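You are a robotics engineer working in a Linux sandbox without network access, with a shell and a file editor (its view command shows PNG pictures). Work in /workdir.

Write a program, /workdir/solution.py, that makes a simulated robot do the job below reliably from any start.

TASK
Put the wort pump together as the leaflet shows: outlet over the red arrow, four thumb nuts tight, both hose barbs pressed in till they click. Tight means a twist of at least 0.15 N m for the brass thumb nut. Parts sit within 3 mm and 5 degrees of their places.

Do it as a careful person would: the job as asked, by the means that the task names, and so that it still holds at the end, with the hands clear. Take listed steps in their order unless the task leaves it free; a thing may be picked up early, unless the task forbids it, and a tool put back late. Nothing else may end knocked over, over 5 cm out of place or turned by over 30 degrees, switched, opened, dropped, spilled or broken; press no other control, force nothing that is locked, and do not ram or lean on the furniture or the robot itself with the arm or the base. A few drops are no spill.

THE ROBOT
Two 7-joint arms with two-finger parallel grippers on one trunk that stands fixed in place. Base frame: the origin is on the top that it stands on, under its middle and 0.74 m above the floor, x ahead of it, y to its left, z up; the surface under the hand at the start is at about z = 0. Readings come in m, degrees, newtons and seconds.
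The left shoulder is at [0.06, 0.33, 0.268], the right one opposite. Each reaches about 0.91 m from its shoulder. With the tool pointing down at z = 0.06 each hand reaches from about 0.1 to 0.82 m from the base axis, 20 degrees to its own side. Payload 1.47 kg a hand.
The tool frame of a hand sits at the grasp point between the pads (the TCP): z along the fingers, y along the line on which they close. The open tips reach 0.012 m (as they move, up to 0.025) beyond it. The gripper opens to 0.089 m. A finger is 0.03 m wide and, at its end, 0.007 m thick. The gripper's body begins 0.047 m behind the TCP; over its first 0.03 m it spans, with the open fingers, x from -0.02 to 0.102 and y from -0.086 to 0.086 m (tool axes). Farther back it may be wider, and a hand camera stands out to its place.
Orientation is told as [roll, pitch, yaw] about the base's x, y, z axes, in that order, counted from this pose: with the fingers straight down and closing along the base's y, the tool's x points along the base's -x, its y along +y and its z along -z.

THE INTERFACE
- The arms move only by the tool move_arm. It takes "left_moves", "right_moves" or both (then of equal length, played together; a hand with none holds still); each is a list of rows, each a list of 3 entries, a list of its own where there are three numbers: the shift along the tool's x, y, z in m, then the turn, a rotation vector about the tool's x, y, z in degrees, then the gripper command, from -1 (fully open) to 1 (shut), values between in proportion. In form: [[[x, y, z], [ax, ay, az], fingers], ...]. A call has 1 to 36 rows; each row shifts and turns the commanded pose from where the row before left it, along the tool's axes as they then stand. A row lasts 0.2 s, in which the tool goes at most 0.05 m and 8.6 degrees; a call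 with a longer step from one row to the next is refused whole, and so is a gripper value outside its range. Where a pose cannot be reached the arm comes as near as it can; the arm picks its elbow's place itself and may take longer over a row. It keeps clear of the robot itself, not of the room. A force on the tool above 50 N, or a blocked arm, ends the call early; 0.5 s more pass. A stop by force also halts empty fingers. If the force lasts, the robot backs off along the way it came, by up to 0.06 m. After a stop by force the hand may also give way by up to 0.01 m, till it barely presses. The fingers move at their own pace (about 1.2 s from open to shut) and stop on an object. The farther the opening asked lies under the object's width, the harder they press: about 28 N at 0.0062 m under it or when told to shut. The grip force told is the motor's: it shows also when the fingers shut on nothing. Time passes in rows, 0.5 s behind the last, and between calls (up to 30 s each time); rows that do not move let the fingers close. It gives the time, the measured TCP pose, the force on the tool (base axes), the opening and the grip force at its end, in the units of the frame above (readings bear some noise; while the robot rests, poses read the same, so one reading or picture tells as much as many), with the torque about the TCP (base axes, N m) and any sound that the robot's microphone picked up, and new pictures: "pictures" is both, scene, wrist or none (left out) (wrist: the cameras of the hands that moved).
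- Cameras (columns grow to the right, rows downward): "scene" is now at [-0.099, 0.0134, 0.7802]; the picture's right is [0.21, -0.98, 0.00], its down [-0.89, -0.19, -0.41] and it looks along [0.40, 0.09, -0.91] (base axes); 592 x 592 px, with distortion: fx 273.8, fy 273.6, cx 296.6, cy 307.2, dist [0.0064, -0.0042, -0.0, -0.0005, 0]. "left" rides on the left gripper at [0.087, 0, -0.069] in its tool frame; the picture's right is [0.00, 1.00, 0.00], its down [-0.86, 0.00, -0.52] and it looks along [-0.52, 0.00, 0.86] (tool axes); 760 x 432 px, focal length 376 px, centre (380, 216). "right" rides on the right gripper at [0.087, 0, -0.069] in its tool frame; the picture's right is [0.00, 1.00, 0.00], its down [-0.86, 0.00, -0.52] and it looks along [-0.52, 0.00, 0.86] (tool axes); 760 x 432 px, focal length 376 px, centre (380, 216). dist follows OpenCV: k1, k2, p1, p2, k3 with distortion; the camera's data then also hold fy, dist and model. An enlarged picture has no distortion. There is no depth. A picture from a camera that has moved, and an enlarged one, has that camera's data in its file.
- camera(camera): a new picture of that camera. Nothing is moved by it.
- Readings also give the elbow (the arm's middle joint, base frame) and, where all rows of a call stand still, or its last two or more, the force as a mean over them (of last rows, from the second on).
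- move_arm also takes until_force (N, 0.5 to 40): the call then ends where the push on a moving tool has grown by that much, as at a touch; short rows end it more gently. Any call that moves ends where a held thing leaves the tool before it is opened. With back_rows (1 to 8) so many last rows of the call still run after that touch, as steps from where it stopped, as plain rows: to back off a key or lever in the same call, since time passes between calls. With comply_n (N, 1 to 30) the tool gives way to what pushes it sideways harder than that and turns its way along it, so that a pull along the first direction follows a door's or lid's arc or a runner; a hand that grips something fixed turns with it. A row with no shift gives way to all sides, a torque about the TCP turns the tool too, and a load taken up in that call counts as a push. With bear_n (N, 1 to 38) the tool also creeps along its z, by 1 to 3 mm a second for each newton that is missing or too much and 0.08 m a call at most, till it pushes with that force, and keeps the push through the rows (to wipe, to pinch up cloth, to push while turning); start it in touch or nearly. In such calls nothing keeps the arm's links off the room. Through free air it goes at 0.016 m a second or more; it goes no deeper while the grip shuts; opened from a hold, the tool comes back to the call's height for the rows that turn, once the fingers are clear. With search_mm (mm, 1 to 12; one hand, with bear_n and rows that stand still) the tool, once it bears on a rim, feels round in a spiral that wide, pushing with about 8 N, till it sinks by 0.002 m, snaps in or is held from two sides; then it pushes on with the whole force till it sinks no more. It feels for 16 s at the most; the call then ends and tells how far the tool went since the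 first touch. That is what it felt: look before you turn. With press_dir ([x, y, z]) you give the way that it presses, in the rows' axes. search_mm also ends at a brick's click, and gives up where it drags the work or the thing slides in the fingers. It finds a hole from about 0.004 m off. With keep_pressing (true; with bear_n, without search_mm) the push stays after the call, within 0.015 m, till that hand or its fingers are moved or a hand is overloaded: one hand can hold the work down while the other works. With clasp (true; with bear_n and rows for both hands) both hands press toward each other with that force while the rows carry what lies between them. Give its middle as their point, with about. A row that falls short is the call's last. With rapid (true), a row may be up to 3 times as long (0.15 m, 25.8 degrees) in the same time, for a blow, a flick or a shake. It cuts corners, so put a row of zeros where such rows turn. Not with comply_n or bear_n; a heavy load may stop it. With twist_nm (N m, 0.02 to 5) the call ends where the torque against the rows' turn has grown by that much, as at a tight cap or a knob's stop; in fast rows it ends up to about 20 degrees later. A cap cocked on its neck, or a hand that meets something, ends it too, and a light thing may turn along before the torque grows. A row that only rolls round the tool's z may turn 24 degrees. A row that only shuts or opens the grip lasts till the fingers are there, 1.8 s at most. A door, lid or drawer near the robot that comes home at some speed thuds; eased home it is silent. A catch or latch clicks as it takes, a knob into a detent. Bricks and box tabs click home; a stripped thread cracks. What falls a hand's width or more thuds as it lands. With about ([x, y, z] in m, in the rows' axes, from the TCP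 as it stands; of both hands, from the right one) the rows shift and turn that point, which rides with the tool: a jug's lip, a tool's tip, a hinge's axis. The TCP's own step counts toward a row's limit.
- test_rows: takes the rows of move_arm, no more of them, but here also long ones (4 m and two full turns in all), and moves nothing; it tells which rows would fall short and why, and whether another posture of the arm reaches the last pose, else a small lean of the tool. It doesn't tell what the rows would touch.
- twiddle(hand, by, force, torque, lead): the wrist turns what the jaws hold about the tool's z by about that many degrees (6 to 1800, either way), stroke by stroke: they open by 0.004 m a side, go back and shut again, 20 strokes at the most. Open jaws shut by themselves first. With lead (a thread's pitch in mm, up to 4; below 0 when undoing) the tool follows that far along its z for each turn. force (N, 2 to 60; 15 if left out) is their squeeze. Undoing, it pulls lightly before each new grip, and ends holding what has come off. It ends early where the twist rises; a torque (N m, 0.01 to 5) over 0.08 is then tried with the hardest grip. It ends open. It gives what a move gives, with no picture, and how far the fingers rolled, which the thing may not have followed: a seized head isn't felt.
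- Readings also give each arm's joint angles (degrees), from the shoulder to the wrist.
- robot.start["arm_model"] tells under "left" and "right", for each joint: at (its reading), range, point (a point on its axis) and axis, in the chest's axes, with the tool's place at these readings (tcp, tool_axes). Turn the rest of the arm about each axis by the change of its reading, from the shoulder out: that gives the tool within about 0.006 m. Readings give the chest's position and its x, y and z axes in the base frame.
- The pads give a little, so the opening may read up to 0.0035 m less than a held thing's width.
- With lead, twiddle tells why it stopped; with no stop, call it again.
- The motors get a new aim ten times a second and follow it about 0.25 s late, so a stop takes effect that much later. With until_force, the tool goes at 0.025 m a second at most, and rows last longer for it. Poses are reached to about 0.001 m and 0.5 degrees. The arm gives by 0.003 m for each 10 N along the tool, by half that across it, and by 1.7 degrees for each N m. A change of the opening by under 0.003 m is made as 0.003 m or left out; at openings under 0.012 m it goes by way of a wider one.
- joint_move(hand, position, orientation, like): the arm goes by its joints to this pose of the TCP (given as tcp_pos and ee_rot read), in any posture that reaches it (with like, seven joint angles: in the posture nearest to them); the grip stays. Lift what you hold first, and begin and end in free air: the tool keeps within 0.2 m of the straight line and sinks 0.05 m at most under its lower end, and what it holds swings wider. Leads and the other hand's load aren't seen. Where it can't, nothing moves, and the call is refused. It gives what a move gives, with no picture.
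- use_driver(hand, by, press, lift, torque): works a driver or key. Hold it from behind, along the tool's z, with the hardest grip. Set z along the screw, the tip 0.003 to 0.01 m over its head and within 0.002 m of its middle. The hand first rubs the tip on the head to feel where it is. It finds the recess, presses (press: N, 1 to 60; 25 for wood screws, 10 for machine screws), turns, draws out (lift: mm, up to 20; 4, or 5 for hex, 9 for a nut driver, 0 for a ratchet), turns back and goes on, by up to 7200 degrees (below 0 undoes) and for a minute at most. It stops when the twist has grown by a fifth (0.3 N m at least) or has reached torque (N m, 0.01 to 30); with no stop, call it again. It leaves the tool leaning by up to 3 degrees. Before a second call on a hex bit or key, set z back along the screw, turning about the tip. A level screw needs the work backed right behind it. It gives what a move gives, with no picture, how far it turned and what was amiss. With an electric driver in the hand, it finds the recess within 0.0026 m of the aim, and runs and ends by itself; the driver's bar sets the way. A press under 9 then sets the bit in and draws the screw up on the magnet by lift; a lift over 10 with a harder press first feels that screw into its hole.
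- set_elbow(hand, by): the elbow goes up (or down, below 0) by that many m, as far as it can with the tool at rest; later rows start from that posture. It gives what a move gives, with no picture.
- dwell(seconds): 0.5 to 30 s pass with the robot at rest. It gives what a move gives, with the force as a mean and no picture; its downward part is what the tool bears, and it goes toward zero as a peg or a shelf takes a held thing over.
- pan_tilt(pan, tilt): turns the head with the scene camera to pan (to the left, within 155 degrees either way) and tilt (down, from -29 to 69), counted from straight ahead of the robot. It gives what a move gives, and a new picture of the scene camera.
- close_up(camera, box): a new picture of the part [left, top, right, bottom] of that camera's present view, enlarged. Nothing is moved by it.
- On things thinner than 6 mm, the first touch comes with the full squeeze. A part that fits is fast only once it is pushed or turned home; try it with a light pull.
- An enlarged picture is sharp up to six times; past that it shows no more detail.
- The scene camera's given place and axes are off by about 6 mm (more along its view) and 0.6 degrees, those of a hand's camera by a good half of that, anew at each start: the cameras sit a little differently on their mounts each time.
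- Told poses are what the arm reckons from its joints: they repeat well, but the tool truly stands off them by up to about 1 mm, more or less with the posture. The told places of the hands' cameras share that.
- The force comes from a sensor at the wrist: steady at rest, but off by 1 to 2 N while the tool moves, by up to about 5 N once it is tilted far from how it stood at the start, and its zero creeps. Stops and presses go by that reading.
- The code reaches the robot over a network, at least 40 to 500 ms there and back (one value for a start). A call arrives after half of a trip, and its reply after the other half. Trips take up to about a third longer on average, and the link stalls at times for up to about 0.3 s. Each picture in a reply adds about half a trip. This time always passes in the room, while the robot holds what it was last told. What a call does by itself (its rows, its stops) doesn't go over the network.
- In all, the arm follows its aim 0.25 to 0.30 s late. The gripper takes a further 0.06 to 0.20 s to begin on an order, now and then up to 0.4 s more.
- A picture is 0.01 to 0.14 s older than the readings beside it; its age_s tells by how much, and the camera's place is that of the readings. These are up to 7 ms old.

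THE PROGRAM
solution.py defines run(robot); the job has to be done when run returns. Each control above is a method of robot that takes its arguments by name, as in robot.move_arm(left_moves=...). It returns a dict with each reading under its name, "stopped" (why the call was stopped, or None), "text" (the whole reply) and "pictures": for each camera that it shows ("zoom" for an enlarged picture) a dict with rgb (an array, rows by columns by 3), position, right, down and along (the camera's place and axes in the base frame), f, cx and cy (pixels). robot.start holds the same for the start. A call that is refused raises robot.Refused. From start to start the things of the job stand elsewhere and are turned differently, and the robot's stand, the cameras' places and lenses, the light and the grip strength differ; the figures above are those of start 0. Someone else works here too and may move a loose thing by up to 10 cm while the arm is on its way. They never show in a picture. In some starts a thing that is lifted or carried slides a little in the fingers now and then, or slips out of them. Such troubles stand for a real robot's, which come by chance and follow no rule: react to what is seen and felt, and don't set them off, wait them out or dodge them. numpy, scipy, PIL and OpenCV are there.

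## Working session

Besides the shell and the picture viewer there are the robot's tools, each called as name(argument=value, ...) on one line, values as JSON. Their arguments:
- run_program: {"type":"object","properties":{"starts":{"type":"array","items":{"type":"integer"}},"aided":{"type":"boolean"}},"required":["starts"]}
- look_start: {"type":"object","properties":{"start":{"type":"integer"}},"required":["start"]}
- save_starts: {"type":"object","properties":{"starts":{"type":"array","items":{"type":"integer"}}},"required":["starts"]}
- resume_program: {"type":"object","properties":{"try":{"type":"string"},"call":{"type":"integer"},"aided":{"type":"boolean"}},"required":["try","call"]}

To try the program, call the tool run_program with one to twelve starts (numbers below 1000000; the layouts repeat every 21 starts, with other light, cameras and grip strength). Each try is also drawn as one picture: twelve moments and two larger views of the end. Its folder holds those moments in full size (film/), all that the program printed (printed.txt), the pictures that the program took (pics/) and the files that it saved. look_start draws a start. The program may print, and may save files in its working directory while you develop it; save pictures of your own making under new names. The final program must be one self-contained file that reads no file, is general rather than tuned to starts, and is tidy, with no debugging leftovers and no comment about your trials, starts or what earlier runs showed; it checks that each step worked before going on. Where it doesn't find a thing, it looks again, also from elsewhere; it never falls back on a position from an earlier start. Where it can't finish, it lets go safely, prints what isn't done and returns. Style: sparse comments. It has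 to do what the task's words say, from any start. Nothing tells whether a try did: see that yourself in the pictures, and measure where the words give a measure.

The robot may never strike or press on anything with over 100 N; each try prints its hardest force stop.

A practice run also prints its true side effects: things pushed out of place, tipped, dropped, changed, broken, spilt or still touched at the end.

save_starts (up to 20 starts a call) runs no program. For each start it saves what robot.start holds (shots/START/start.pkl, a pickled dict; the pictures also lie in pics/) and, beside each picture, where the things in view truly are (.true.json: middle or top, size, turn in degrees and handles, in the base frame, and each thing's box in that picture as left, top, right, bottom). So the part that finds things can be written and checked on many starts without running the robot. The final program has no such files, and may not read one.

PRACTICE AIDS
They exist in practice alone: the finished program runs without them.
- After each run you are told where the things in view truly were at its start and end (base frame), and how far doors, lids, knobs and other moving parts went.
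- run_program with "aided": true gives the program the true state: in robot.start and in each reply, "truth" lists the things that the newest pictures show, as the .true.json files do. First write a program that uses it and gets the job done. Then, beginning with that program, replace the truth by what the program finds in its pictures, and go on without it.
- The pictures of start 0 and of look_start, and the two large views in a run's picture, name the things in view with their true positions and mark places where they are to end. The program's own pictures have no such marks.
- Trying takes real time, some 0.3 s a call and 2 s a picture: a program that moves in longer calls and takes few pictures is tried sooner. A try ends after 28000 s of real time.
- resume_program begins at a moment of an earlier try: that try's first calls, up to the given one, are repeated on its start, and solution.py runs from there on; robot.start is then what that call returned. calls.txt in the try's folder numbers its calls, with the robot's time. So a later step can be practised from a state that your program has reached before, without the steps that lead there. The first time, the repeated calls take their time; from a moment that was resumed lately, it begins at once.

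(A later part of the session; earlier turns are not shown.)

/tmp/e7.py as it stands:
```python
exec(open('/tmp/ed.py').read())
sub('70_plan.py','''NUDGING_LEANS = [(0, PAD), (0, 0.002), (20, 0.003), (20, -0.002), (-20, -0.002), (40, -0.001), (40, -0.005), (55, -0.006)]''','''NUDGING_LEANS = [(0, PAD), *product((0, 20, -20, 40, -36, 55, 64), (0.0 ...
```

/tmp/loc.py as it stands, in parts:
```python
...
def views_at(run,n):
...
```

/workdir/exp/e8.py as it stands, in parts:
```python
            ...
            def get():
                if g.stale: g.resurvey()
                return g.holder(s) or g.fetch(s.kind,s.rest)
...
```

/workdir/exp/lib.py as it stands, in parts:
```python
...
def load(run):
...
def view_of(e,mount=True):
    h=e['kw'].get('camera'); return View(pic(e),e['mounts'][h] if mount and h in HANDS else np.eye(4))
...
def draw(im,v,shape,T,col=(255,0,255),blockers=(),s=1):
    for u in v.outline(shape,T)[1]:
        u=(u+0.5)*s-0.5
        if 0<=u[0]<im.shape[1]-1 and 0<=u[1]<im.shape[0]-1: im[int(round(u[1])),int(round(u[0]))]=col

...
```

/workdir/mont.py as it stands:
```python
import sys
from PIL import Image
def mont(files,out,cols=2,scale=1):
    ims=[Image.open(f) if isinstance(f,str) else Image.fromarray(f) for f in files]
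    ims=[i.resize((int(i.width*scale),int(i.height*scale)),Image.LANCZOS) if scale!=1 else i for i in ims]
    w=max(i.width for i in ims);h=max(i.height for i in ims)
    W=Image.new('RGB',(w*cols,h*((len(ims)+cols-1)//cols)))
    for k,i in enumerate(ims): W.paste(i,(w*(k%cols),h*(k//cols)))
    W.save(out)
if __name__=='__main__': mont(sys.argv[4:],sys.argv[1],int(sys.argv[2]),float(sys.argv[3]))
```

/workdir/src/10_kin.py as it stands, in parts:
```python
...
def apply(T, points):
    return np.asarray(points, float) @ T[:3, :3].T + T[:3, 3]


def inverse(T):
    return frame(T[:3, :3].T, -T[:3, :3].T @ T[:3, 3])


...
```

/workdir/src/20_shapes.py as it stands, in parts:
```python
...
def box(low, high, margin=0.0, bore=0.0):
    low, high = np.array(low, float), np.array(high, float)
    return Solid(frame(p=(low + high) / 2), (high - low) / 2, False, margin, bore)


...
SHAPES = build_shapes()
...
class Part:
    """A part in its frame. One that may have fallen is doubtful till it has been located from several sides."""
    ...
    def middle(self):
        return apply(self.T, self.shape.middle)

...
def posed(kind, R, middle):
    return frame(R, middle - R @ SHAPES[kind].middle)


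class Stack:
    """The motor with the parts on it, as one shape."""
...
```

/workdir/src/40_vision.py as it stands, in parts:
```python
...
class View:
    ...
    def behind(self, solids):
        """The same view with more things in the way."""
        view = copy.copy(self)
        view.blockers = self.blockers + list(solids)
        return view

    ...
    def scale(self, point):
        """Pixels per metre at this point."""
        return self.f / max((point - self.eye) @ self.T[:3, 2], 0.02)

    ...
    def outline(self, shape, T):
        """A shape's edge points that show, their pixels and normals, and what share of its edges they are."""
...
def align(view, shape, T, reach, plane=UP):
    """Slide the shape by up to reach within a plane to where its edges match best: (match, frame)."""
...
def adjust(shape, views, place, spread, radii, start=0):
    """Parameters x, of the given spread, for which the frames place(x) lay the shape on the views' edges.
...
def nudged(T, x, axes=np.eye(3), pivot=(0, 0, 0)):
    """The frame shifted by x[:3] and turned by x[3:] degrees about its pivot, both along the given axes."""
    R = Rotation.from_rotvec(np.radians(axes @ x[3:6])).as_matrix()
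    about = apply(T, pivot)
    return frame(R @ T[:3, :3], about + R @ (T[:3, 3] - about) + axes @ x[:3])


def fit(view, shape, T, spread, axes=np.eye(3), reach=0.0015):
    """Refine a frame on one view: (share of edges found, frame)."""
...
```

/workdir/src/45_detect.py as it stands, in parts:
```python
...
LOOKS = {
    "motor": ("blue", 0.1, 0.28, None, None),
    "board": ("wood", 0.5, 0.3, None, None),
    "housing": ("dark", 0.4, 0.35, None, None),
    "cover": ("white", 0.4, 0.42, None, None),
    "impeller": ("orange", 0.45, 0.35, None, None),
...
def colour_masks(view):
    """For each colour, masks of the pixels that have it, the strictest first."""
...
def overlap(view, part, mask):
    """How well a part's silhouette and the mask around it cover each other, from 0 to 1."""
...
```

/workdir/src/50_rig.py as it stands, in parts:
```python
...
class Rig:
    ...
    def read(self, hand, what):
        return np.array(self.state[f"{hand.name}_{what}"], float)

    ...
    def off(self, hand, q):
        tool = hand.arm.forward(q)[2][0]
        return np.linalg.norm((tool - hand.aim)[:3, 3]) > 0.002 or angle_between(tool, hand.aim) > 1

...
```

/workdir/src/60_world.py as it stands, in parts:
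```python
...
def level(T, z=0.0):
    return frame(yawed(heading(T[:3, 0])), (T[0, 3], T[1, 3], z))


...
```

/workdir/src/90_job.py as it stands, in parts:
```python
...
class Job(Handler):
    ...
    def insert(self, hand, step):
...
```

```bash
cd /workdir; cat src/30_space.py; cat exp/e7.py exp/e8.py exp/off.py /tmp/loc.py
```

```text
# ---------------------------------------------------------------- free space

BENCH = (0.85, 1.2)
LEAFLET_WIDTH, LEAFLET_SLANT, LEAFLET_LEAN = 0.42, 0.30, 25.0
TABLE = box((-3, -3, -1), (3, 3, 0))
SELF_BERTH, CAMERA_BERTH = 0.027, 0.006
CAMERA_MAST = [post(0.056, 0, 0.07, margin=0.004), box((-0.1, -0.03, 0.07), (0.07, 0.03, 0.112), 0.003),
               post(0.038, 0.07, 0.125, x=-0.092, margin=0.003),
               Solid(frame(turn((0, 1, 0), -13), (-0.085, 0, 0.45)), (0.034, 0.018, 0.37), margin=0.004),
               box((-0.2, -0.08, 0.72), (-0.05, 0.08, 0.9))]


def hand_balls(width, shut_to=None):
    """Balls (x, y, z, radius) in the tool frame that fill the gripper and its camera."""
    h, tip = width / 2, tip_reach(shut_to or width)
    balls = [(0, 0, -0.14, 0.046), (0.093, 0, -0.086, 0.028), (0.06, 0, -0.105, 0.018), (-0.046, 0, -0.106, 0.022)]
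    for s in (1, -1):
        balls += [(x, s * (h + 0.0035), tip - z, 0.004)
                  for x in (-0.011, -0.004, 0.004, 0.011) for z in (0.004, 0.012)]
        balls += [(x, s * (h + 0.008), tip - z, 0.009) for x in (-0.008, 0.008) for z in (0.026, 0.039)]
        balls += [(x, s * (h + 0.011), tip - 0.055, 0.013) for x in (-0.006, 0.006)]
        balls += [(0, s * (0.045 + 0.65 * h), -0.057, 0.018), (0, s * 0.026, -0.074, 0.035),
                  (0, s * 0.018, -0.11, 0.041), (-0.049, s * 0.008, -0.088, 0.015), (0, s * 0.045, -0.168, 0.013)]
    return np.array(balls)


def finger_solids(tool, width):
    h, tip = width / 2, tip_reach(width)
    solids = []
    for s in (1, -1):
        for thick, z0, z1 in ((0.008, tip - 0.02, tip), (0.019, tip - 0.07, tip - 0.016)):
            y0, y1 = sorted((s * (h + 0.001), s * (h + thick)))
            solids.append(box((-0.015, y0, z0), (0.015, y1, z1), 0.0008).at(tool))
    return solids


def placed_balls(tools, balls):
    tools = np.asarray(tools)
    return np.einsum("nij,mj->nmi", tools[:, :3, :3], balls[:, :3]) + tools[:, None, :3, 3]


def link_balls(arm, q):
    """Centres (n, m, 3) and radii of balls along the links, the column and upper arm first; and the tool frames."""
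    points, axes, tools = arm.forward(q)
    shoulder, upper, elbow, wrist, flange = (points[:, i] for i in (0, 2, 3, 4, 6))
    fore = wrist + axes[:, 4] * ((elbow - wrist) * axes[:, 4]).sum(1, keepdims=True)
    knuckle = flange - 0.097 * tools[:, :3, 2]
    bulge = 0.07 * arm.sense * axes[:, 1]
    balls = [(shoulder * (1, 1, k), r) for k, r in ((0.0, 0.064), (0.25, 0.054), (0.5, 0.054), (0.75, 0.054))]
    balls += [(shoulder, 0.058), (shoulder + bulge, 0.062)]
    balls += [(shoulder + (upper - shoulder) * k + bulge * b, 0.056) for k, b in ((0.3, 0.95), (0.5, 0.25), (0.75, 0))]
    balls += [(elbow + s * 0.045 * axes[:, 3], 0.056) for s in (1, -1)]
    balls += [(fore + (wrist - fore) * k, 0.05) for k in (0.05, 0.25, 0.45, 0.65, 0.83)]
    balls += [(wrist + s * 0.025 * axes[:, 5], 0.048) for s in (1, -1)]
    balls += [(knuckle, 0.048), ((knuckle + flange) / 2, 0.042)]
    return np.stack([b[0] for b in balls], 1), np.array([b[1] for b in balls]), tools


def gap_to_solids(centres, radii, solids):
    """Least gap between each row of balls and any of the solids."""
    gap = np.full(len(centres), 0.2)
    flat = centres.reshape(-1, 3)
    floor = (centres[..., 2] - radii).min(0)
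    for solid in solids:
        top = solid.T[2, 3] + np.abs(solid.T[2, :3]) @ solid.half + solid.margin
        near = floor < top + 0.06
        if len(flat) and near.any():
            gap = np.minimum(gap, (solid.distance(centres[:, near]) - radii[near]).min(1))
    return gap


def gap_between(centres, radii, others, other_radii):
    square = ((centres ** 2).sum(-1)[:, :, None] + (others ** 2).sum(-1)[:, None, :]
              - 2 * centres @ others.transpose(0, 2, 1))
    return (np.sqrt(np.maximum(square, 0)) - radii[:, None] - other_radii).min((1, 2))


def arm_balls(arm, q, balls):
    links, radii, tools = link_balls(arm, q)
    return np.hstack([links, placed_balls(tools, balls)]), np.r_[radii, balls[:, 3]]


def arm_gaps(arm, q, balls, solids, other):
    """For each posture the gaps of the links and those of the hand: to the solids, the other arm and its own arm."""
    links, radii, tools = link_balls(arm, q)
    hand = placed_balls(tools, balls)
    link_gaps = [gap_to_solids(links[:, 4:], radii[4:], solids),
                 gap_between(links[:, 4:], radii[4:], *other) - SELF_BERTH / 2,
                 gap_between(links[:, -4:], radii[-4:], links[:, :7], radii[:7]) + 0.012]
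    hand_gaps = [gap_to_solids(hand[:, some], balls[some, 3], solids) for some in (slice(-1), slice(-1, None))]
    for centres, sizes in (other, (links[:, :9], radii[:9])):
        berths = np.tile(SELF_BERTH * (np.arange(len(sizes)) > 0), (len(balls), 1))
        berths[balls[:, 0] > 0.05, 1:4] = CAMERA_BERTH
        hand_gaps.append(gap_between(hand, balls[:, 3], centres, sizes + berths))
    return np.transpose(link_gaps), np.transpose(hand_gaps)


def scattered_postures(arm, ends, rng):
    """Postures above the two ends, and folded ones between them."""
    tools = arm.forward(ends)[2]
    offsets = np.c_[rng.normal(0, 0.06, (60, 2)), rng.uniform(0.01, 0.22, 60)]
    goals = np.array([shifted(tools[i % 2], d) for i, d in enumerate(offsets)])
    near, reached = arm.solve(goals, ends[np.arange(60) % 2])
    free = ends[0] + rng.uniform(-0.2, 1.2, (260, 7)) * (ends[1] - ends[0])
    free[:, 0] += rng.normal(0, 25, 260)
    free[:, 1], free[:, 3] = rng.uniform(-60, 15, 260), rng.uniform(85, 150, 260)
    free[:, 4] *= 0.5
    free[:, 5] = 180 - free[:, 1] - free[:, 3]
    return np.clip(np.vstack([near[reached], free]), arm.low + 3, arm.high - 3)


def linking_postures(arm, ends, allowed, rng):
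    """A chain of small moves between the two ends, found by growing a tree from each; empty if they do not meet."""
    trees, shares = [[[end]] for end in ends], np.linspace(0, 1, 13)[1:, None]
    for side in np.arange(50) % 2:
        mine, other = trees[side], trees[1 - side]
        tips = np.array([path[-1] for path in mine])
        met = [other[k] for k in rng.integers(len(other) // 2, len(other), 16)]
        sources = [np.argmin(np.linalg.norm(tips - path[-1], axis=1)) for path in met]
        sources += list(rng.integers(len(mine), size=32))
        strays = tips[sources[16:]] + rng.normal(0, 25, (32, 7)) * (rng.random((32, 7)) < 0.35)
        moves = np.vstack([[path[-1] for path in met], np.clip(strays, arm.low + 3, arm.high - 3)]) - tips[sources]
        lengths = np.maximum(np.abs(moves).max(1) / 36, 1)
        q = tips[sources, None] + shares * (moves / lengths[:, None])[:, None]
        for k, steps in enumerate(np.cumprod(allowed(q.reshape(-1, 7)).reshape(-1, 12), 1).sum(1)):
            if k < 16 and steps == 12 and lengths[k] == 1:
                return np.array(mine[sources[k]] + met[k])
            if steps > 2:
                mine.append(mine[sources[k]] + [q[k, steps - 1 if steps == 12 else steps - 2]])
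    return np.zeros((0, 7))


def find_route(arm, start, goal, gaps, wanted, rng):
    """Postures that lead from start to goal by straight joint moves with room to spare, or None."""
    ends = np.array([start, goal], float)
    end_gaps = gaps(ends)

    def allowed(q):
        away = np.abs(q[:, None] - ends).max(2, keepdims=True)
        return (gaps(q) >= np.minimum(wanted, (np.minimum(end_gaps, wanted) - 0.004 + 0.0007 * away).min(1))).all(1)

    def passable(a, b):
        return allowed(np.linspace(a, b, max(3, int(np.abs(b - a).max() / 3) + 2))).all()

    def by_way_of(stops):
        nodes, checked = np.vstack([ends, stops]), set()
        heights = arm.forward(nodes)[2][:, 2, 3]
        length = (np.linalg.norm((nodes[:, None] - nodes) * (1, 1, 0.6, 1, 0.5, 0.5, 0.3), axis=2)
                  + 80 * np.abs(heights[:, None] + heights))
        for _ in range(400):
            total, before = dijkstra(length, indices=0, return_predecessors=True)
            if not np.isfinite(total[1]):
                break
            path = [1]
            while path[0]:
                path.insert(0, before[path[0]])
            for a, b in zip(path, path[1:]):
                if (a, b) not in checked and not passable(nodes[a], nodes[b]):
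                    length[a, b] = length[b, a] = np.inf
                    break
                checked.add((a, b))
            else:
                return list(nodes[path[1:]])
        return None

    if passable(*ends):
        return [ends[1]]
    stops = scattered_postures(arm, ends, rng)
    return (by_way_of(stops[(gaps(stops) > np.minimum(wanted, end_gaps.min(0) + 0.01)).all(1)][:140])
            or by_way_of(linking_postures(arm, ends, allowed, rng)))
SHORT=False; TRIES=9
_seated=Job.seated
Job.seated=lambda self,step: None if SHORT else _seated(self,step)
def run(robot):
    global _START,SHORT
    i=-1
    try:
        if STATE: g,first=restore(robot,Job,STATE)
        else:
            _START=robot.start; g=Job(robot); g.persist(g.survey); first=0
            dbg([(p.kind,p.middle.round(3).tolist(),round(p.score,2)) for p in g.parts])
        for i,s in list(enumerate(g.steps))[first:LAST]:
            SHORT=i in SHORTS
            snapshot(g,i); dbg('=== step',i,s.kind,'real',round(_tm.time()-_T0)); g.do(s); tell()
        if LAST==17 and not SHORTS:
            s=g.steps[11]; s.turned=0.0; dbg('=== retest')
            try: g.tighten(s)
            except Setback as why: dbg('RETEST',why)
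        snapshot(g,LAST); g.stand_down()
    except (Exception,Cap): dbg(_tb.format_exc()); print('ERR at',i)
    try: dbg('mounts',[(h.mount[:3,3]*1000).round(2) for h in g.hands])
    except Exception: pass
    _save(robot)
SHORT=True; TRIES=7; CAP=3600
def run(robot):
    global _START
    _START=robot.start; res=[]
    try:
        g=Job(robot); g.persist(g.survey)
        rng=np.random.default_rng(int(abs(g.motor.T[0,3])*1e6))
        small=[2,3,3,5,6,11,15,16,1]; rng.shuffle(small)
        order=[10,0,11,int(small[0]),int(small[1]),int(small[2])]; rng.shuffle(order)
        if rng.random()<0.4:
            try:
                kind=['nut','red barb'][rng.integers(2)]; g.search(kind); p=g.loose(kind)[0]; way,push=g.nudging_plan(p); dbg('NUDGE',kind,p.middle.round(3),push.round(3))
                if not way.hand.calibrated: g.calibrate(way.hand)
                g.nudge(p,way,push); g.settle_doubts(kind); res.append(('nudge',p in g.parts))
            except Exception: dbg('NUDGE FAILED',_tb.format_exc()); res.append('nudge failed')
        for n,i in enumerate(order):
            s=g.steps[i]; g.dead_ends=[]; dbg('=== step',n,s.kind,'real',round(_tm.time()-_T0)); snapshot(g,n)
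            def get():
                if g.stale: g.resurvey()
                return g.holder(s) or g.fetch(s.kind,s.rest)
            try:
                hand=g.persist(get)
                fixed=[p.middle.copy() for p in g.loose(s.kind)]
                w=g.ways_to_seat(hand,s.kind,hand.hold,s.rest)[0]
                real=Rig.check_load; share=rng.uniform(0.1,0.9); total=np.linalg.norm((w.tool-hand.aim)[:2,3]); start=hand.aim[:2,3].copy()
                def chk(self,h):
                    if h.load and (not share or np.linalg.norm(h.aim[:2,3]-start)>share*total-0.002):
                        dbg('DROP',s.kind,h.aim[:3,3].round(3),round(h.hold.lean)); self.line(h,opening=h.hold.width+0.008); self.call('dwell',seconds=1.0)
                    real(self,h)
                Rig.check_load=chk
                try:
                    q0=g.joints(hand); route=g.route(hand,w.postures[0],(0.025,))
                    if route and len(route)==1: q=q0+share*(w.postures[0]-q0); share=1e3; g.make_way(hand,[q,w.postures[0]],0.09); g.follow(hand,q)
                    else: g.travel(hand,w.postures[0],w.postures[1:])
                    share=0; g.check_load(hand)
                except Setback as why: dbg('dropped:',why)
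                finally: Rig.check_load=real
                t=_tm.time(); loose=Job.loose
                Job.loose=lambda self,kind: [p for p in loose(self,kind) if __import__('sys')._getframe(1).f_code.co_name not in('fetch','search') or kind!=s.kind or all(np.linalg.norm(p.middle-m)>0.02 for m in fixed)]
                try: hand=g.persist(get)
                finally: Job.loose=loose
                g.persist(g.put_aside,hand); res.append((s.kind,round(_tm.time()-t))); dbg('RECOVERED',res[-1])
            except Exception as why:
                res.append((s.kind,'FAIL',str(why)[:40])); dbg('FAILED',_tb.format_exc()); snapshot(g,20+n)
                g.astray.pop(s.kind,None)
                for h in g.hands:
                    if h.load: g.line(h,opening=0.08); h.load=h.hold=None
        g.stand_down()
    except (Exception,Cap): dbg(_tb.format_exc()); print('ERR')
    print(res); _save(robot)
exec(open('/workdir/exp/lib.py').read())
def dbg(*a): pass
def keep(*a): pass
SHORT=False
def world(run,step,call=None):
    """Job restored from a snapshot, with the readings of a call"""
    f=glob.glob(f'/workdir/runs/{run}/state_{step:02d}_*.pkl')[0]; d=pickle.load(open(f,'rb'))
    L=pickle.load(open(f'/workdir/runs/{run}/log.pkl','rb')); n=call or int(f.split('call')[1][:-4])
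    st=d.pop('start'); g=Job.__new__(Job); g.robot=None; g.state=L['log'][n-1]['state']; g.hands=[]
    for hd in d.pop('hands'):
        h=Hand.__new__(Hand); h.__dict__.update(hd); h.arm=Arm(st['arm_model'][h.name],np.array(st['chest position'])); h.load=h.hold=None; g.hands.append(h)
    g.parts=[]
    for e in d.pop('parts'):
        p=Part(e['kind'],e['T']); p.__dict__.update(e); g.parts.append(p)
    g.motor,g.board=[next(p for p in g.parts if p.kind==k) for k in('motor','board')]
    g.room=[]
    for e in d.pop('room'): s=Solid.__new__(Solid); s.__dict__.update(e); g.room.append(s)
    g.clutter,g.dead_ends,g.fallen,g.astray=0.025,[],set(),{}
    g.steps=leaflet_steps(); d.pop('step'); g.__dict__.update(d); return g,L['log']
exec(open('/workdir/exp/off.py').read())
def dbg(*a): print(*a)
def views_at(run,n):
    L=load(run)['log']; fits=[f for f in L[n-1]['fits'] if f['tag'].startswith('locate')]
    pe=[x for x in L[:n] if x.get('pics') and x['control']=='close_up'][-len(fits):]; out=[]
    for x,f in zip(pe,fits):
        bl=[]
        for name,dd in f['blockers']:
            c=Solid if name=='Solid' else Balls; o=c.__new__(c); o.__dict__.update(dd); bl.append(o)
        out.append(view_of(x).behind(bl))
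    return out,fits[0]['T']
```

```bash
cd /workdir; ls runs/031_start128/ov | grep -n locate | head -20; cat > /tmp/t1.py <<'E'
exec(open('/tmp/loc.py').read())
import time
views,T=views_at('031_start128',120)
p=Part('cover',T); print(p.middle,p.tilt,p.bottom)
for v in views: print(v.eye.round(3), v.rgb.shape)
L=load('031_start128')['log']
for x in L[116:125]:
    if x.get('truth'):
        print([(t['name'],t['centre'],t['foot_top_z'],t['yaw'],t['tilt']) for t in x['truth'] if 'cover' in t['name']])
from mont import mont
ims=[]
for k,v in enumerate(views):
    im=v.rgb.copy()
    for u in v.outline(p.shape,T)[1]: im[int(round(u[1])),int(round(u[0]))]=(255,0,255)
    cv2.imwrite(f'/tmp/o{k}.png',im[...,::-1]); ims.append(f'/tmp/o{k}.png')
mont(ims,'/tmp/m.png',2,0.8)
E
PYTHONPATH=/workdir python /tmp/t1.py
```

```text
4:047_locate0.jpg
5:047_locate1.jpg
6:047_locate2.jpg
8:076_locate0.jpg
9:076_locate1.jpg
10:076_locate2.jpg
13:120_locate0.jpg
14:120_locate1.jpg
15:120_locate2.jpg
16:126_locate0.jpg
17:126_locate1.jpg
18:126_locate2.jpg
20:136_locate0.jpg
21:136_locate1.jpg
22:136_locate2.jpg
24:146_locate0.jpg
25:146_locate1.jpg
26:146_locate2.jpg
27:156_locate0.jpg
28:156_locate1.jpgTraceback (most recent call last):
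  File "/tmp/t1.py", line 1, in <module>
    exec(open('/tmp/loc.py').read())
    ~~~~^^^^^^^^^^^^^^^^^^^^^^^^^^^^
  File "<string>", line 1, in <module>
  File "<string>", line 1, in <module>
  File "<string>", line 5, in <module>
  File "/workdir/src/10_kin.py", line 6, in <module>
    import cv2
ModuleNotFoundError: No module named 'cv2'
```

View /tmp/m.png

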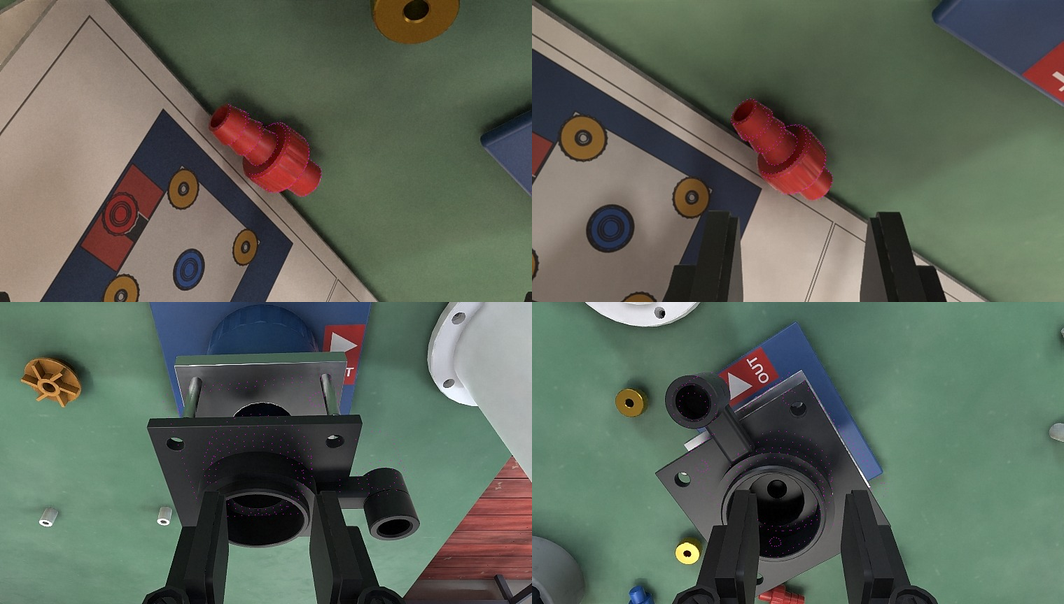

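```bash
cd /workdir; sed -i 's/^from mont import mont/import sys; sys.path.insert(0,"\/workdir")\nfrom mont import mont/' /tmp/t1.py; python /tmp/t1.py
```

```text
[0.44539828 0.46837681 0.00830973] 2.100121452383898 -0.007957247274500173
[0.399 0.328 0.156] (432, 760, 3)
[0.585 0.428 0.157] (432, 760, 3)
[0.352 0.529 0.19 ] (432, 760, 3)
[('pump cover', [0.447, 0.467, 0.014], [0.0, 0.028], 120.0, 0)]
[('pump cover', [0.447, 0.467, 0.014], [0.0, 0.028], 120.0, 0)]
[('pump cover', [0.447, 0.467, 0.014], [0.0, 0.028], 120.0, 0)]
[('pump cover', [0.447, 0.467, 0.014], [0.0, 0.028], 120.0, 0)]
[('pump cover', [0.447, 0.467, 0.014], [0.0, 0.028], 120.0, 0)]
[('pump cover', [0.447, 0.467, 0.014], [0.0, 0.028], 120.0, 0)]
[('pump cover', [0.447, 0.467, 0.014], [0.0, 0.028], 120.0, 0)]
[('pump cover', [0.447, 0.467, 0.014], [0.0, 0.028], 120.0, 0)]
[('pump cover', [0.447, 0.467, 0.014], [0.0, 0.028], 120.0, 0)]
```

View /tmp/m.png

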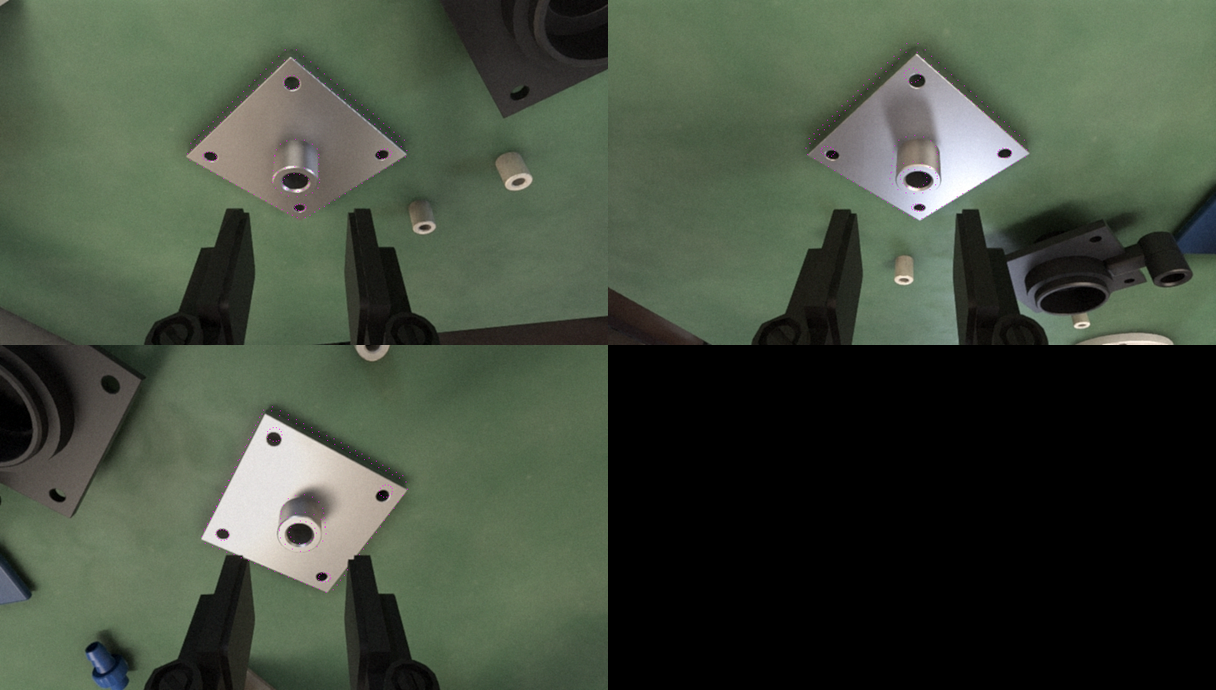

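```bash
cd /workdir; cat > /tmp/t1.py <<'E'
exec(open('/tmp/loc.py').read())
views,T=views_at('031_start128',120)
kind='cover'; shape=SHAPES[kind]; size=max(shape.radius, shape.height / 2)
masks = [colour_masks(view)[LOOKS[kind][0]][0] for view in views]
near=Part(kind,T).middle
def refined(T,first=None):
    first, spread = first or 0.12 * size * views[0].scale(near) + 4, (0.004, 0.004, 0.004, 8, 8, 8)
    x, share = adjust(shape, views, lambda y: [nudged(T, y, pivot=shape.middle)] * len(views), spread,
                      [first, first, first / 1.5, first / 2.5, 2.5, 2])
    part = Part(kind, nudged(T, x, pivot=shape.middle))
    match = np.mean([align(view, shape, part.T, 0.0005)[0] for view in views])
    cover = np.mean([overlap(view, part, mask) for view, mask in zip(views, masks)])
    return round(match,2),round(cover,2), round(share,2), part.middle.round(4), round(part.tilt,1), first
print(refined(T))
R=level(T)[:3,:3]
for z in (0.006,0.01,0.014,0.018):
  for f in (None,5):
    print(z,refined(posed(kind,R,np.array([0.447,0.467,z])),f))
print([align(v,shape,posed(kind,R,np.array([0.447,0.467,0.014])),0.004)[0] for v in views])
E
python /tmp/t1.py; grep -n "calibrated" runs/031_start128/out.txt
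```

```text
(np.float64(0.6), np.float64(0.88), 0.4, array([0.4455, 0.4685, 0.0083]), 2.3, np.float64(15.130601970123866))
0.006 (np.float64(0.61), np.float64(0.87), 0.4, array([0.4456, 0.4685, 0.0083]), 2.2, np.float64(15.130601970123866))
0.006 (np.float64(0.56), np.float64(0.84), 0.44, array([0.4473, 0.4664, 0.0076]), 2.4, 5)
0.01 (np.float64(0.61), np.float64(0.88), 0.4, array([0.4454, 0.4683, 0.0083]), 2.0, np.float64(15.130601970123866))
0.01 (np.float64(0.64), np.float64(0.86), 0.39, array([0.4467, 0.4673, 0.0086]), 2.1, 5)
0.014 (np.float64(0.55), np.float64(0.86), 0.39, array([0.4461, 0.4667, 0.0119]), 3.8, np.float64(15.130601970123866))
0.014 (np.float64(0.47), np.float64(0.83), 0.36, array([0.4458, 0.4674, 0.0138]), 4.4, 5)
0.018 (np.float64(0.54), np.float64(0.86), 0.37, array([0.4462, 0.4667, 0.0121]), 3.9, np.float64(15.130601970123866))
0.018 (np.float64(0.34), np.float64(0.82), 0.31, array([0.4472, 0.4662, 0.0173]), 0.2, 5)
[0.4731582999229431, 0.49521636962890625, 0.5332994493198089]
18:calibrated left 0.36 [ 4.51 -0.17 -4.81  0.83  0.09 -0.06] [ 0.3309  0.2265 -0.    ]
48:calibrated right 0.75 [-0.66  3.15  7.71  0.86 -0.22  0.06] [3.322e-01 2.252e-01 1.000e-04]
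```

```bash
cd /workdir; grep -h "^calibrated" runs/0{2[4-9],3[01]}_*/out.txt | awk '{print $3}' | sort -n | uniq -c | tr '\n' ';'; echo; grep -H "^calibrated" runs/0{2[4-9],3[01]}_*/out.txt | awk '$3<0.6' | cut -c1-160; sed -n 5,20p runs/031_start128/out.txt | cut -c1-170
```

```text
      1 0.36;      1 0.51;      1 0.63;      1 0.67;      1 0.68;      3 0.72;      3 0.73;      1 0.74;      4 0.75;      4 0.76;      5 0.77;      2 0.79;      4 0.8;      5 0.81;      2 0.82;      6 0.83;      5 0.84;      7 0.85;      7 0.86;      1 0.87;      2 0.88;      2 0.89;      1 0.9;
runs/031_start126/out.txt:calibrated left 0.51 [ 0.69 -0.3  -6.78 -0.72 -0.   -0.02] [ 2.548e-01  1.584e-01 -1.000e-04]
runs/031_start128/out.txt:calibrated left 0.36 [ 4.51 -0.17 -4.81  0.83  0.09 -0.06] [ 0.3309  0.2265 -0.    ]
   5 close_up {'camera': 'scene', 'box': [289, 245, 411, 368]} 
   6 joint l t14.2 r30 [0.2897, 0.1944, 0.22] [0.2, 0.0, 29.8] F [0.1, -0.5, -0.4] w 0.0888 0.0  
   7 close_up {'camera': 'left', 'box': [102, 57, 658, 373]} 
   8 joint l t17.0 r37 [0.3474, 0.1792, 0.2199] [-0.3, -0.2, 119.9] F [0.1, 0.1, 0.1] w 0.0888 0.0  
   9 close_up {'camera': 'left', 'box': [103, 57, 660, 373]} 
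   10 joint l t19.5 r43 [0.3627, 0.2376, 0.2198] [0.2, -0.1, -149.8] F [0.1, -0.7, -0.4] w 0.0888 0.1  
   11 close_up {'camera': 'left', 'box': [102, 58, 658, 374]} 
   12 joint l t22.3 r51 [0.3047, 0.2526, 0.2199] [-0.2, -0.1, -59.9] F [0.0, -0.5, -0.2] w 0.0888 0.0  
   13 close_up {'camera': 'left', 'box': [103, 57, 659, 373]} 
pump 0.38 0.44 [13.   8.4  0.2] 0.63
pump 0.32 0.46 [ 5.7 18.1 -0.5] 0.51
pump 0.39 0.36 [-1.8 12.7 -3.9] 0.64
pump 0.49 0.39 [ 2.6  4.5 -2.3] 0.25
calibrated left 0.36 [ 4.51 -0.17 -4.81  0.83  0.09 -0.06] [ 0.3309  0.2265 -0.    ]
   14 joint l t25.4 r58 [0.3583, -0.0225, 0.2111] [0.3, 30.0, -164.8] F [0.0, -0.9, -0.3] w 0.0888 0.1  
   15 camera {'camera': 'left'} 
```

```bash
cd /workdir; cat exp/lib.py; python - <<'E'
import sys; sys.path.insert(0,'/workdir')
from mont import mont
import glob
print(sorted(glob.glob('/workdir/runs/031_start128/ov/013*')))
print(sorted(glob.glob('/workdir/runs/031_start128/pics/*'))[:24])
E
cat > /tmp/cal.py <<'E'
exec(open('/workdir/exp/off.py').read())
import re
def cal_cases(pattern):
    for f in sorted(glob.glob(f'/workdir/runs/{pattern}/out.txt')):
        run=f.split('/')[-2]; lines=open(f).read().split('\n'); last=None
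        if not glob.glob(f'/workdir/runs/{run}/log.pkl'): continue
        for l in lines:
            m=re.match(r'   (\d+) close_up',l)
            if m: last=int(m.group(1))
            if l.startswith('calibrated'): yield run,last,l
E
```

```text
import pickle,time,sys,glob,json,os
sys.path.insert(0,'/workdir')
from mont import mont
from PIL import Image
for _f in sorted(glob.glob('/workdir/src/[1-9]*.py')): exec(compile(open(_f).read(),_f,'exec'))
NAME={'pump motor':'motor','pump housing':'housing','thrust washer':'washer','impeller':'impeller','housing seal':'seal','pump cover':'cover','stud sleeve':'sleeve','brass thumb nut':'nut','blue hose barb':'blue barb','red hose barb':'red barb','ceramic shaft':'shaft'}
def load(run):
    L=pickle.load(open(f'/workdir/runs/{run}/log.pkl','rb'))
    for i,e in enumerate(L['log']):
        for k,p in e.get('pics',{}).items():
            p['file']=None
    files=sorted(f for f in glob.glob(f'/workdir/runs/{run}/pics/*.png') if not os.path.basename(f).startswith('000'))
    pics=[p for e in L['log'] for p in e.get('pics',{}).values()]
    assert len(pics)==len(files),(len(pics),len(files))
    for p,f in zip(pics,files): p['file']=f
    return L
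def pic(e):
    p=dict(list(e['pics'].values())[0]); p['rgb']=np.array(Image.open(p['file']).convert('RGB')); return p
def view_of(e,mount=True):
    h=e['kw'].get('camera'); return View(pic(e),e['mounts'][h] if mount and h in HANDS else np.eye(4))
def truth_frame(t):
    k=NAME.get(t['name']); c=np.array(t['centre'],float); R=yawed(t['yaw'])
    if k is None: return None,None
    if 'barb' in k and t['tilt']>45: R=R@turn((0,1,0),90)
    o=c-R@(0.0145 if k=='housing' else 0,0,SHAPES[k].height/2)
    return k,frame(R,o)
def draw(im,v,shape,T,col=(255,0,255),blockers=(),s=1):
    for u in v.outline(shape,T)[1]:
        u=(u+0.5)*s-0.5
        if 0<=u[0]<im.shape[1]-1 and 0<=u[1]<im.shape[0]-1: im[int(round(u[1])),int(round(u[0]))]=col

class FR:
    def __init__(s,st):
        s.start=dict(st); s.start.setdefault('pictures',{h:dict(f=376,rgb=np.zeros((432,760,3))) for h in HANDS})
['/workdir/runs/031_start128/ov/013_pump.jpg']
['/workdir/runs/031_start128/pics/000_left.json', '/workdir/runs/031_start128/pics/000_left.png', '/workdir/runs/031_start128/pics/000_right.json', '/workdir/runs/031_start128/pics/000_right.png', '/workdir/runs/031_start128/pics/000_scene.json', '/workdir/runs/031_start128/pics/000_scene.png', '/workdir/runs/031_start128/pics/004_scene.json', '/workdir/runs/031_start128/pics/004_scene.png', '/workdir/runs/031_start128/pics/005_zoom.json', '/workdir/runs/031_start128/pics/005_zoom.png', '/workdir/runs/031_start128/pics/006_zoom.json', '/workdir/runs/031_start128/pics/006_zoom.png', '/workdir/runs/031_start128/pics/009_zoom.json', '/workdir/runs/031_start128/pics/009_zoom.png', '/workdir/runs/031_start128/pics/011_zoom.json', '/workdir/runs/031_start128/pics/011_zoom.png', '/workdir/runs/031_start128/pics/014_zoom.json', '/workdir/runs/031_start128/pics/014_zoom.png',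 '/workdir/runs/031_start128/pics/016_zoom.json', '/workdir/runs/031_start128/pics/016_zoom.png', '/workdir/runs/031_start128/pics/019_left.json', '/workdir/runs/031_start128/pics/019_left.png', '/workdir/runs/031_start128/pics/021_scene.json', '/workdir/runs/031_start128/pics/021_scene.png']
```

```bash
cd /workdir; cat >> /tmp/cal.py <<'E'
def cal_views(run,n):
    L=load(run)['log']; fits=[f for f in L[n-1]['fits'] if f['tag']=='pump'][:4]
    pe=[x for x in L[:n] if x.get('pics') and x['control']=='close_up'][-4:]; out=[]
    for x,f in zip(pe,fits):
        bl=[]
        for name,dd in f['blockers']:
            c=Solid if name=='Solid' else Balls; o=c.__new__(c); o.__dict__.update(dd); bl.append(o)
        out.append(view_of(x,False).behind(bl))
    return out,[f['T'] for f in fits]
E
cat > /tmp/t2.py <<'E'
exec(open('/tmp/cal.py').read())
views,G=cal_views('031_start128',13); stack=Stack([]); ims=[]
for k,(v,T) in enumerate(zip(views,G)):
    im=v.rgb.copy(); draw(im,v,stack,T); cv2.imwrite(f'/tmp/o{k}.png',im[...,::-1]); ims.append(f'/tmp/o{k}.png')
mont(ims,'/tmp/m.png',2,1.0)
E
python /tmp/t2.py
```

```text
(no output)
```

View /tmp/m.png

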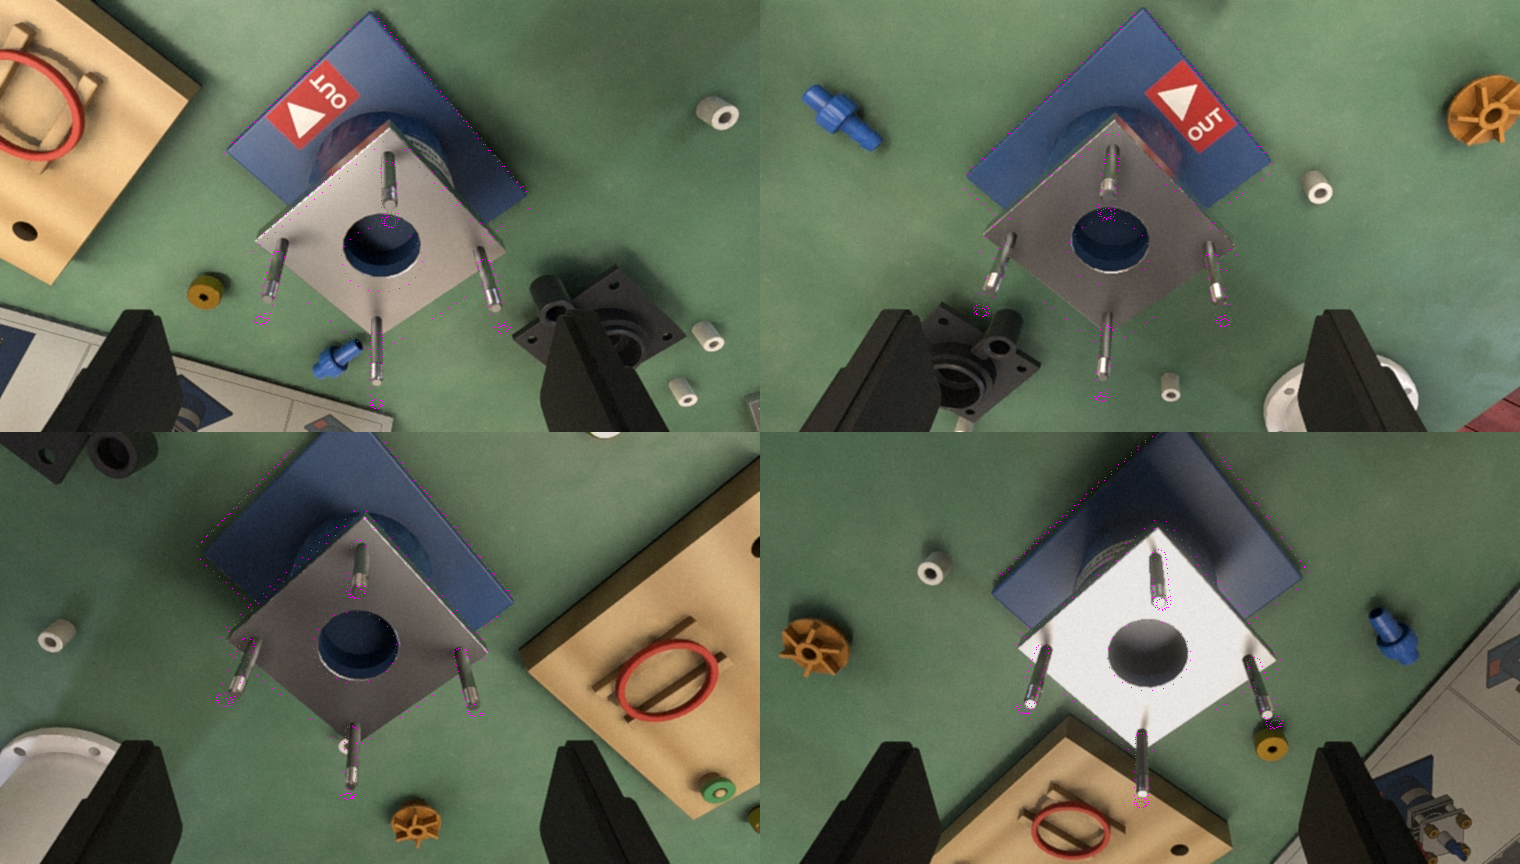

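```bash
cd /workdir; cat > /tmp/t3.py <<'E'
exec(open('/tmp/cal.py').read())
stack=Stack([])
def match_pump(view,T0,heights):
    match,T=max((align(view,stack,level(T0,z),0.04) for z in heights),key=lambda t:t[0])
    share,T=fit(view,stack,T,(0.003,0.003,0.002,0.25,0.25,1.5),reach=0.002)
    return share,T
def solve(views,guesses,radii):
    base = level(np.mean(guesses, 0))
    def motor(x): return nudged(base, x[6:])
    def place(x): return [v.T @ inverse(nudged(np.eye(4), x[:6])) @ inverse(v.T) @ motor(x) for v in views]
    spread = np.array([0.004] * 3 + [0.4] * 3 + [0.01, 0.01, 0.0004, 0.05, 0.05, 2])
    corners = box((-0.05, -0.05, 0.01), (0.05, 0.05, 0.11)).corners()
    start = least_squares(lambda x: np.r_[np.concatenate([(apply(T, corners) - apply(G, corners)).ravel() / 0.001 for T, G in zip(place(x * spread), guesses)]), x], np.zeros(12)).x * spread
    x, share = adjust(stack, views, place, spread, radii, start=start)
    return round(share,2),(x[:6]*[1000,1000,1000,1,1,1]).round(1)
seen=set()
for run,n,l in list(cal_cases('031*'))+list(cal_cases('030*'))+list(cal_cases('02[4-9]*')):
    if run in seen and n>60 and not run.startswith('031'): continue
    if n>60 and not run.startswith('031'): continue
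    seen.add(run)
    try: views,G=cal_views(run,n)
    except Exception as e: continue
    if len(views)<4: continue
    T0=level(np.mean(G,0)); t=time.time()
    r=[match_pump(v,T0,np.arange(-0.012,0.0121,0.003)) for v in views]
    print(run[-3:],l[11:24],[round(s,2) for s,_ in r],solve(views,[T for _,T in r],(5,4,3,2.5,2,2)),round(time.time()-t,1),flush=True)
E
python /tmp/t3.py 2>&1 | sed 's/np.float64//g; s/array//g'
```

```text
126 right 0.83 [  [0.84, 0.77, 0.86, 0.85] (0.83, ([ 2. ,  2.2, -0.4,  0.4, -0.1,  0. ])) 0.4
126 left 0.51 [ 0 [0.91, 0.88, 0.88, 0.91] (0.89, ([ -0.2,   3.3, -10.6,   0.1,   0.2,   0.1])) 0.4
127 right 0.81 [  [0.82, 0.85, 0.9, 0.82] (0.81, ([ 3.2, -0.5, -3.1,  0.4, -0.1,  0. ])) 0.4
127 left 0.81 [-1 [0.91, 0.83, 0.79, 0.9] (0.86, ([-1.7,  3.4,  9.2,  0.3,  0.1,  0.1])) 0.4
128 left 0.36 [ 4 [0.87, 0.8, 0.46, 0.64] (0.79, ([  4.4,   1.4, -16.1,   0.4,   0.1,  -0.1])) 0.4
128 right 0.75 [- [0.89, 0.84, 0.85, 0.8] (0.87, ([-0.3,  1.1,  8.9,  0.4, -0.3, -0.1])) 0.4
129 right 0.86 [- [0.87, 0.88, 0.9, 0.8] (0.86, ([-1.8,  0.6,  0.4,  0.2,  0.2,  0.1])) 0.4
129 left 0.76 [ 1 [0.81, 0.77, 0.83, 0.75] (0.76, ([ 1.9, -1.2,  5.3,  0.1,  0.1,  0. ])) 0.4
130 right 0.86 [  [0.9, 0.84, 0.91, 0.89] (0.86, ([ 3.3,  0.8,  6.2,  0.1, -0. , -0.1])) 0.4
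130 left 0.89 [-2 [0.9, 0.91, 0.88, 0.91] (0.89, ([-2.2,  2. , -6.1,  0.3, -0.1,  0.1])) 0.4
131 left 0.84 [ 0 [0.81, 0.87, 0.86, 0.85] (0.83, ([ 1. , -0.4, -3.5,  0.4, -0.4, -0.3])) 0.4
131 right 0.86 [  [0.91, 0.88, 0.87, 0.83] (0.86, ([ 0.2, -0.9,  1. ,  0.2,  0.2, -0.1])) 0.4
132 right 0.8 [-2 [0.76, 0.82, 0.8, 0.73] (0.8, ([-2.4, -0.9, -6.1,  0.5,  0.3,  0. ])) 0.4
132 left 0.85 [ 1 [0.85, 0.7, 0.84, 0.88] (0.85, ([ 1.8,  1.1, -6.9,  0.3, -0. , -0.1])) 0.4
133 right 0.82 [  [0.87, 0.84, 0.82, 0.78] (0.82, ([ 0.2,  3.2,  1.5, -0. , -0. , -0.2])) 0.4
133 left 0.85 [-2 [0.89, 0.81, 0.9, 0.86] (0.86, ([-2.3,  2.5,  2.8,  0.2,  0.1,  0. ])) 0.4
134 left 0.85 [-4 [0.86, 0.89, 0.88, 0.86] (0.86, ([-4.1, -1.2, -4.3,  0.5, -0.4, -0.1])) 0.4
134 right 0.86 [- [0.87, 0.83, 0.87, 0.84] (0.86, ([-1.2, -4.5, -3.9,  0.3,  0.2,  0.2])) 0.4
135 left 0.86 [-2 [0.87, 0.93, 0.83, 0.8] (0.86, ([-2.3, -1.4,  1.9,  0.2, -0. , -0.3])) 0.4
135 right 0.83 [  [0.89, 0.85, 0.85, 0.84] (0.82, ([ 1.6, -0.1, -2.2,  0.4, -0.1, -0.1])) 0.4
136 right 0.88 [  [0.9, 0.87, 0.92, 0.82] (0.88, ([ 3. , -1.6, -5.2,  0.5, -0.3, -0.1])) 0.4
136 left 0.85 [-0 [0.82, 0.86, 0.82, 0.9] (0.83, ([-0.2, -0.2, -5.8,  0.1, -0. ,  0.1])) 0.4
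137 right 0.77 [  [0.75, 0.81, 0.79, 0.8] (0.77, ([ 2.4,  0.4, -4.1,  0.1,  0.3, -0.1])) 0.4
137 left 0.85 [ 1 [0.81, 0.84, 0.87, 0.85] (0.85, ([ 1.3, -3. , -3.1,  0.2, -0.1, -0. ])) 0.4
105 right 0.8 [ 0 [0.85, 0.85, 0.86, 0.85] (0.8, ([ 0.2,  0.5,  1.7,  0.1, -0.1, -0.1])) 0.4
106 right 0.84 [  [0.75, 0.85, 0.82, 0.84] (0.84, ([ 1. , -0.9,  2.1,  0.7,  0.2, -0. ])) 0.4
113 left 0.75 [-4 [0.8, 0.82, 0.81, 0.78] (0.74, ([-4.2,  2.5, -2.4,  0.1, -0.2,  0. ])) 0.4
114 left 0.84 [-1 [0.82, 0.92, 0.86, 0.81] (0.85, ([-1.8, -1.3,  5.8,  0.3, -0.2,  0.2])) 0.4
114 right 0.8 [ 1 [0.74, 0.69, 0.7, 0.56] (0.69, ([0.9, 1.4, 3.1, 0.4, 0.1, 0. ])) 0.4
115 right 0.77 [- [0.86, 0.81, 0.87, 0.77] (0.77, ([-0.2,  5.3, -3. ,  0.5,  0.1,  0.4])) 0.4
115 left 0.75 [ 0 [0.83, 0.86, 0.79, 0.86] (0.75, ([ 1.1,  2.6, -5.5,  0.2,  0.1,  0.3])) 0.4
117 right 0.81 [  [0.81, 0.83, 0.8, 0.82] (0.81, ([ 2.6,  3.6,  1.1,  0.5, -0.5, -0.1])) 0.4
118 left 0.86 [ 2 [0.86, 0.78, 0.82, 0.84] (0.84, ([ 2. , -1.6, -3.8,  0.2,  0.2, -0. ])) 0.4
120 left 0.87 [-2 [0.82, 0.91, 0.86, 0.8] (0.87, ([-2.4,  1.9, -4.8,  0.1, -0.1,  0.1])) 0.4
121 left 0.83 [ 3 [0.86, 0.89, 0.88, 0.9] (0.86, ([ 3.3,  4.8, -4.2,  0. ,  0.2,  0.1])) 0.4
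123 right 0.84 [- [0.8, 0.88, 0.87, 0.83] (0.83, ([-1.6,  1.3, -0.8,  0.3,  0.1,  0.1])) 0.4
115 right 0.73 [- [0.85, 0.85, 0.86, 0.79] (0.73, ([-0.1,  5.3, -3.1,  0.4,  0. ,  0.4])) 0.4
115 left 0.72 [ 0 [0.78, 0.87, 0.76, 0.89] (0.71, ([ 0.4,  3.1, -5.5,  0.3,  0.3,  0. ])) 0.4
105 right 0.83 [- [0.85, 0.84, 0.86, 0.86] (0.83, ([-0.2,  0.2,  1.7,  0.1, -0. ,  0.2])) 0.4
112 right 0.89 [- [0.88, 0.91, 0.9, 0.89] (0.89, ([-2.8,  4.2, -1.7,  0.4,  0.1, -0. ])) 0.4
112 left 0.72 [ 1 [0.64, 0.58, 0.56, 0.62] (0.66, ([ 2. ,  1.3,  4.3,  0.2, -0.2, -0.1])) 0.4
115 right 0.79 [- [0.86, 0.84, 0.83, 0.76] (0.79, ([-0.8,  5.4, -3. ,  0.5,  0.2,  0.2])) 0.4
115 left 0.77 [ 0 [0.78, 0.83, 0.79, 0.86] (0.77, ([ 1. ,  2.5, -5.2,  0.1,  0.1,  0.3])) 0.4
112 right 0.88 [- [0.86, 0.91, 0.91, 0.83] (0.88, ([-2.7,  4.2, -1.7,  0.4,  0.1,  0. ])) 0.4
115 right 0.75 [- [0.86, 0.86, 0.86, 0.78] (0.75, ([ 0. ,  5.6, -3.2,  0.5,  0. ,  0.4])) 0.4
115 left 0.76 [ 0 [0.76, 0.87, 0.77, 0.86] (0.76, ([ 0.5,  2.4, -5.1,  0.1,  0.2,  0.2])) 0.4
118 left 0.86 [ 2 [0.86, 0.8, 0.79, 0.84] (0.85, ([ 2.6, -1.3, -3.8,  0.2,  0.1,  0.2])) 0.4
119 left 0.9 [ 0. [0.82, 0.88, 0.93, 0.91] (0.89, ([ 1.5,  4.3, -8.3,  0.6,  0.2,  0.2])) 0.4
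120 left 0.85 [-2 [0.83, 0.9, 0.87, 0.81] (0.85, ([-2.3,  2.1, -5.2,  0.1, -0.1,  0.1])) 0.4
121 left 0.83 [ 3 [0.85, 0.87, 0.86, 0.89] (0.83, ([ 3.1,  4.4, -4. , -0. ,  0.2, -0.3])) 0.4
122 right 0.81 [- [0.82, 0.85, 0.79, 0.75] (0.81, ([-0.9, -1.7, -1.4,  0.5,  0.2,  0.2])) 0.4
123 right 0.83 [- [0.8, 0.88, 0.83, 0.82] (0.82, ([-2. ,  1.8, -0.9,  0.5,  0.1,  0.1])) 0.4
124 right 0.77 [  [0.76, 0.83, 0.76, 0.8] (0.77, ([ 1.5,  0.2, -5.7,  0.5,  0.2, -0. ])) 0.4
```

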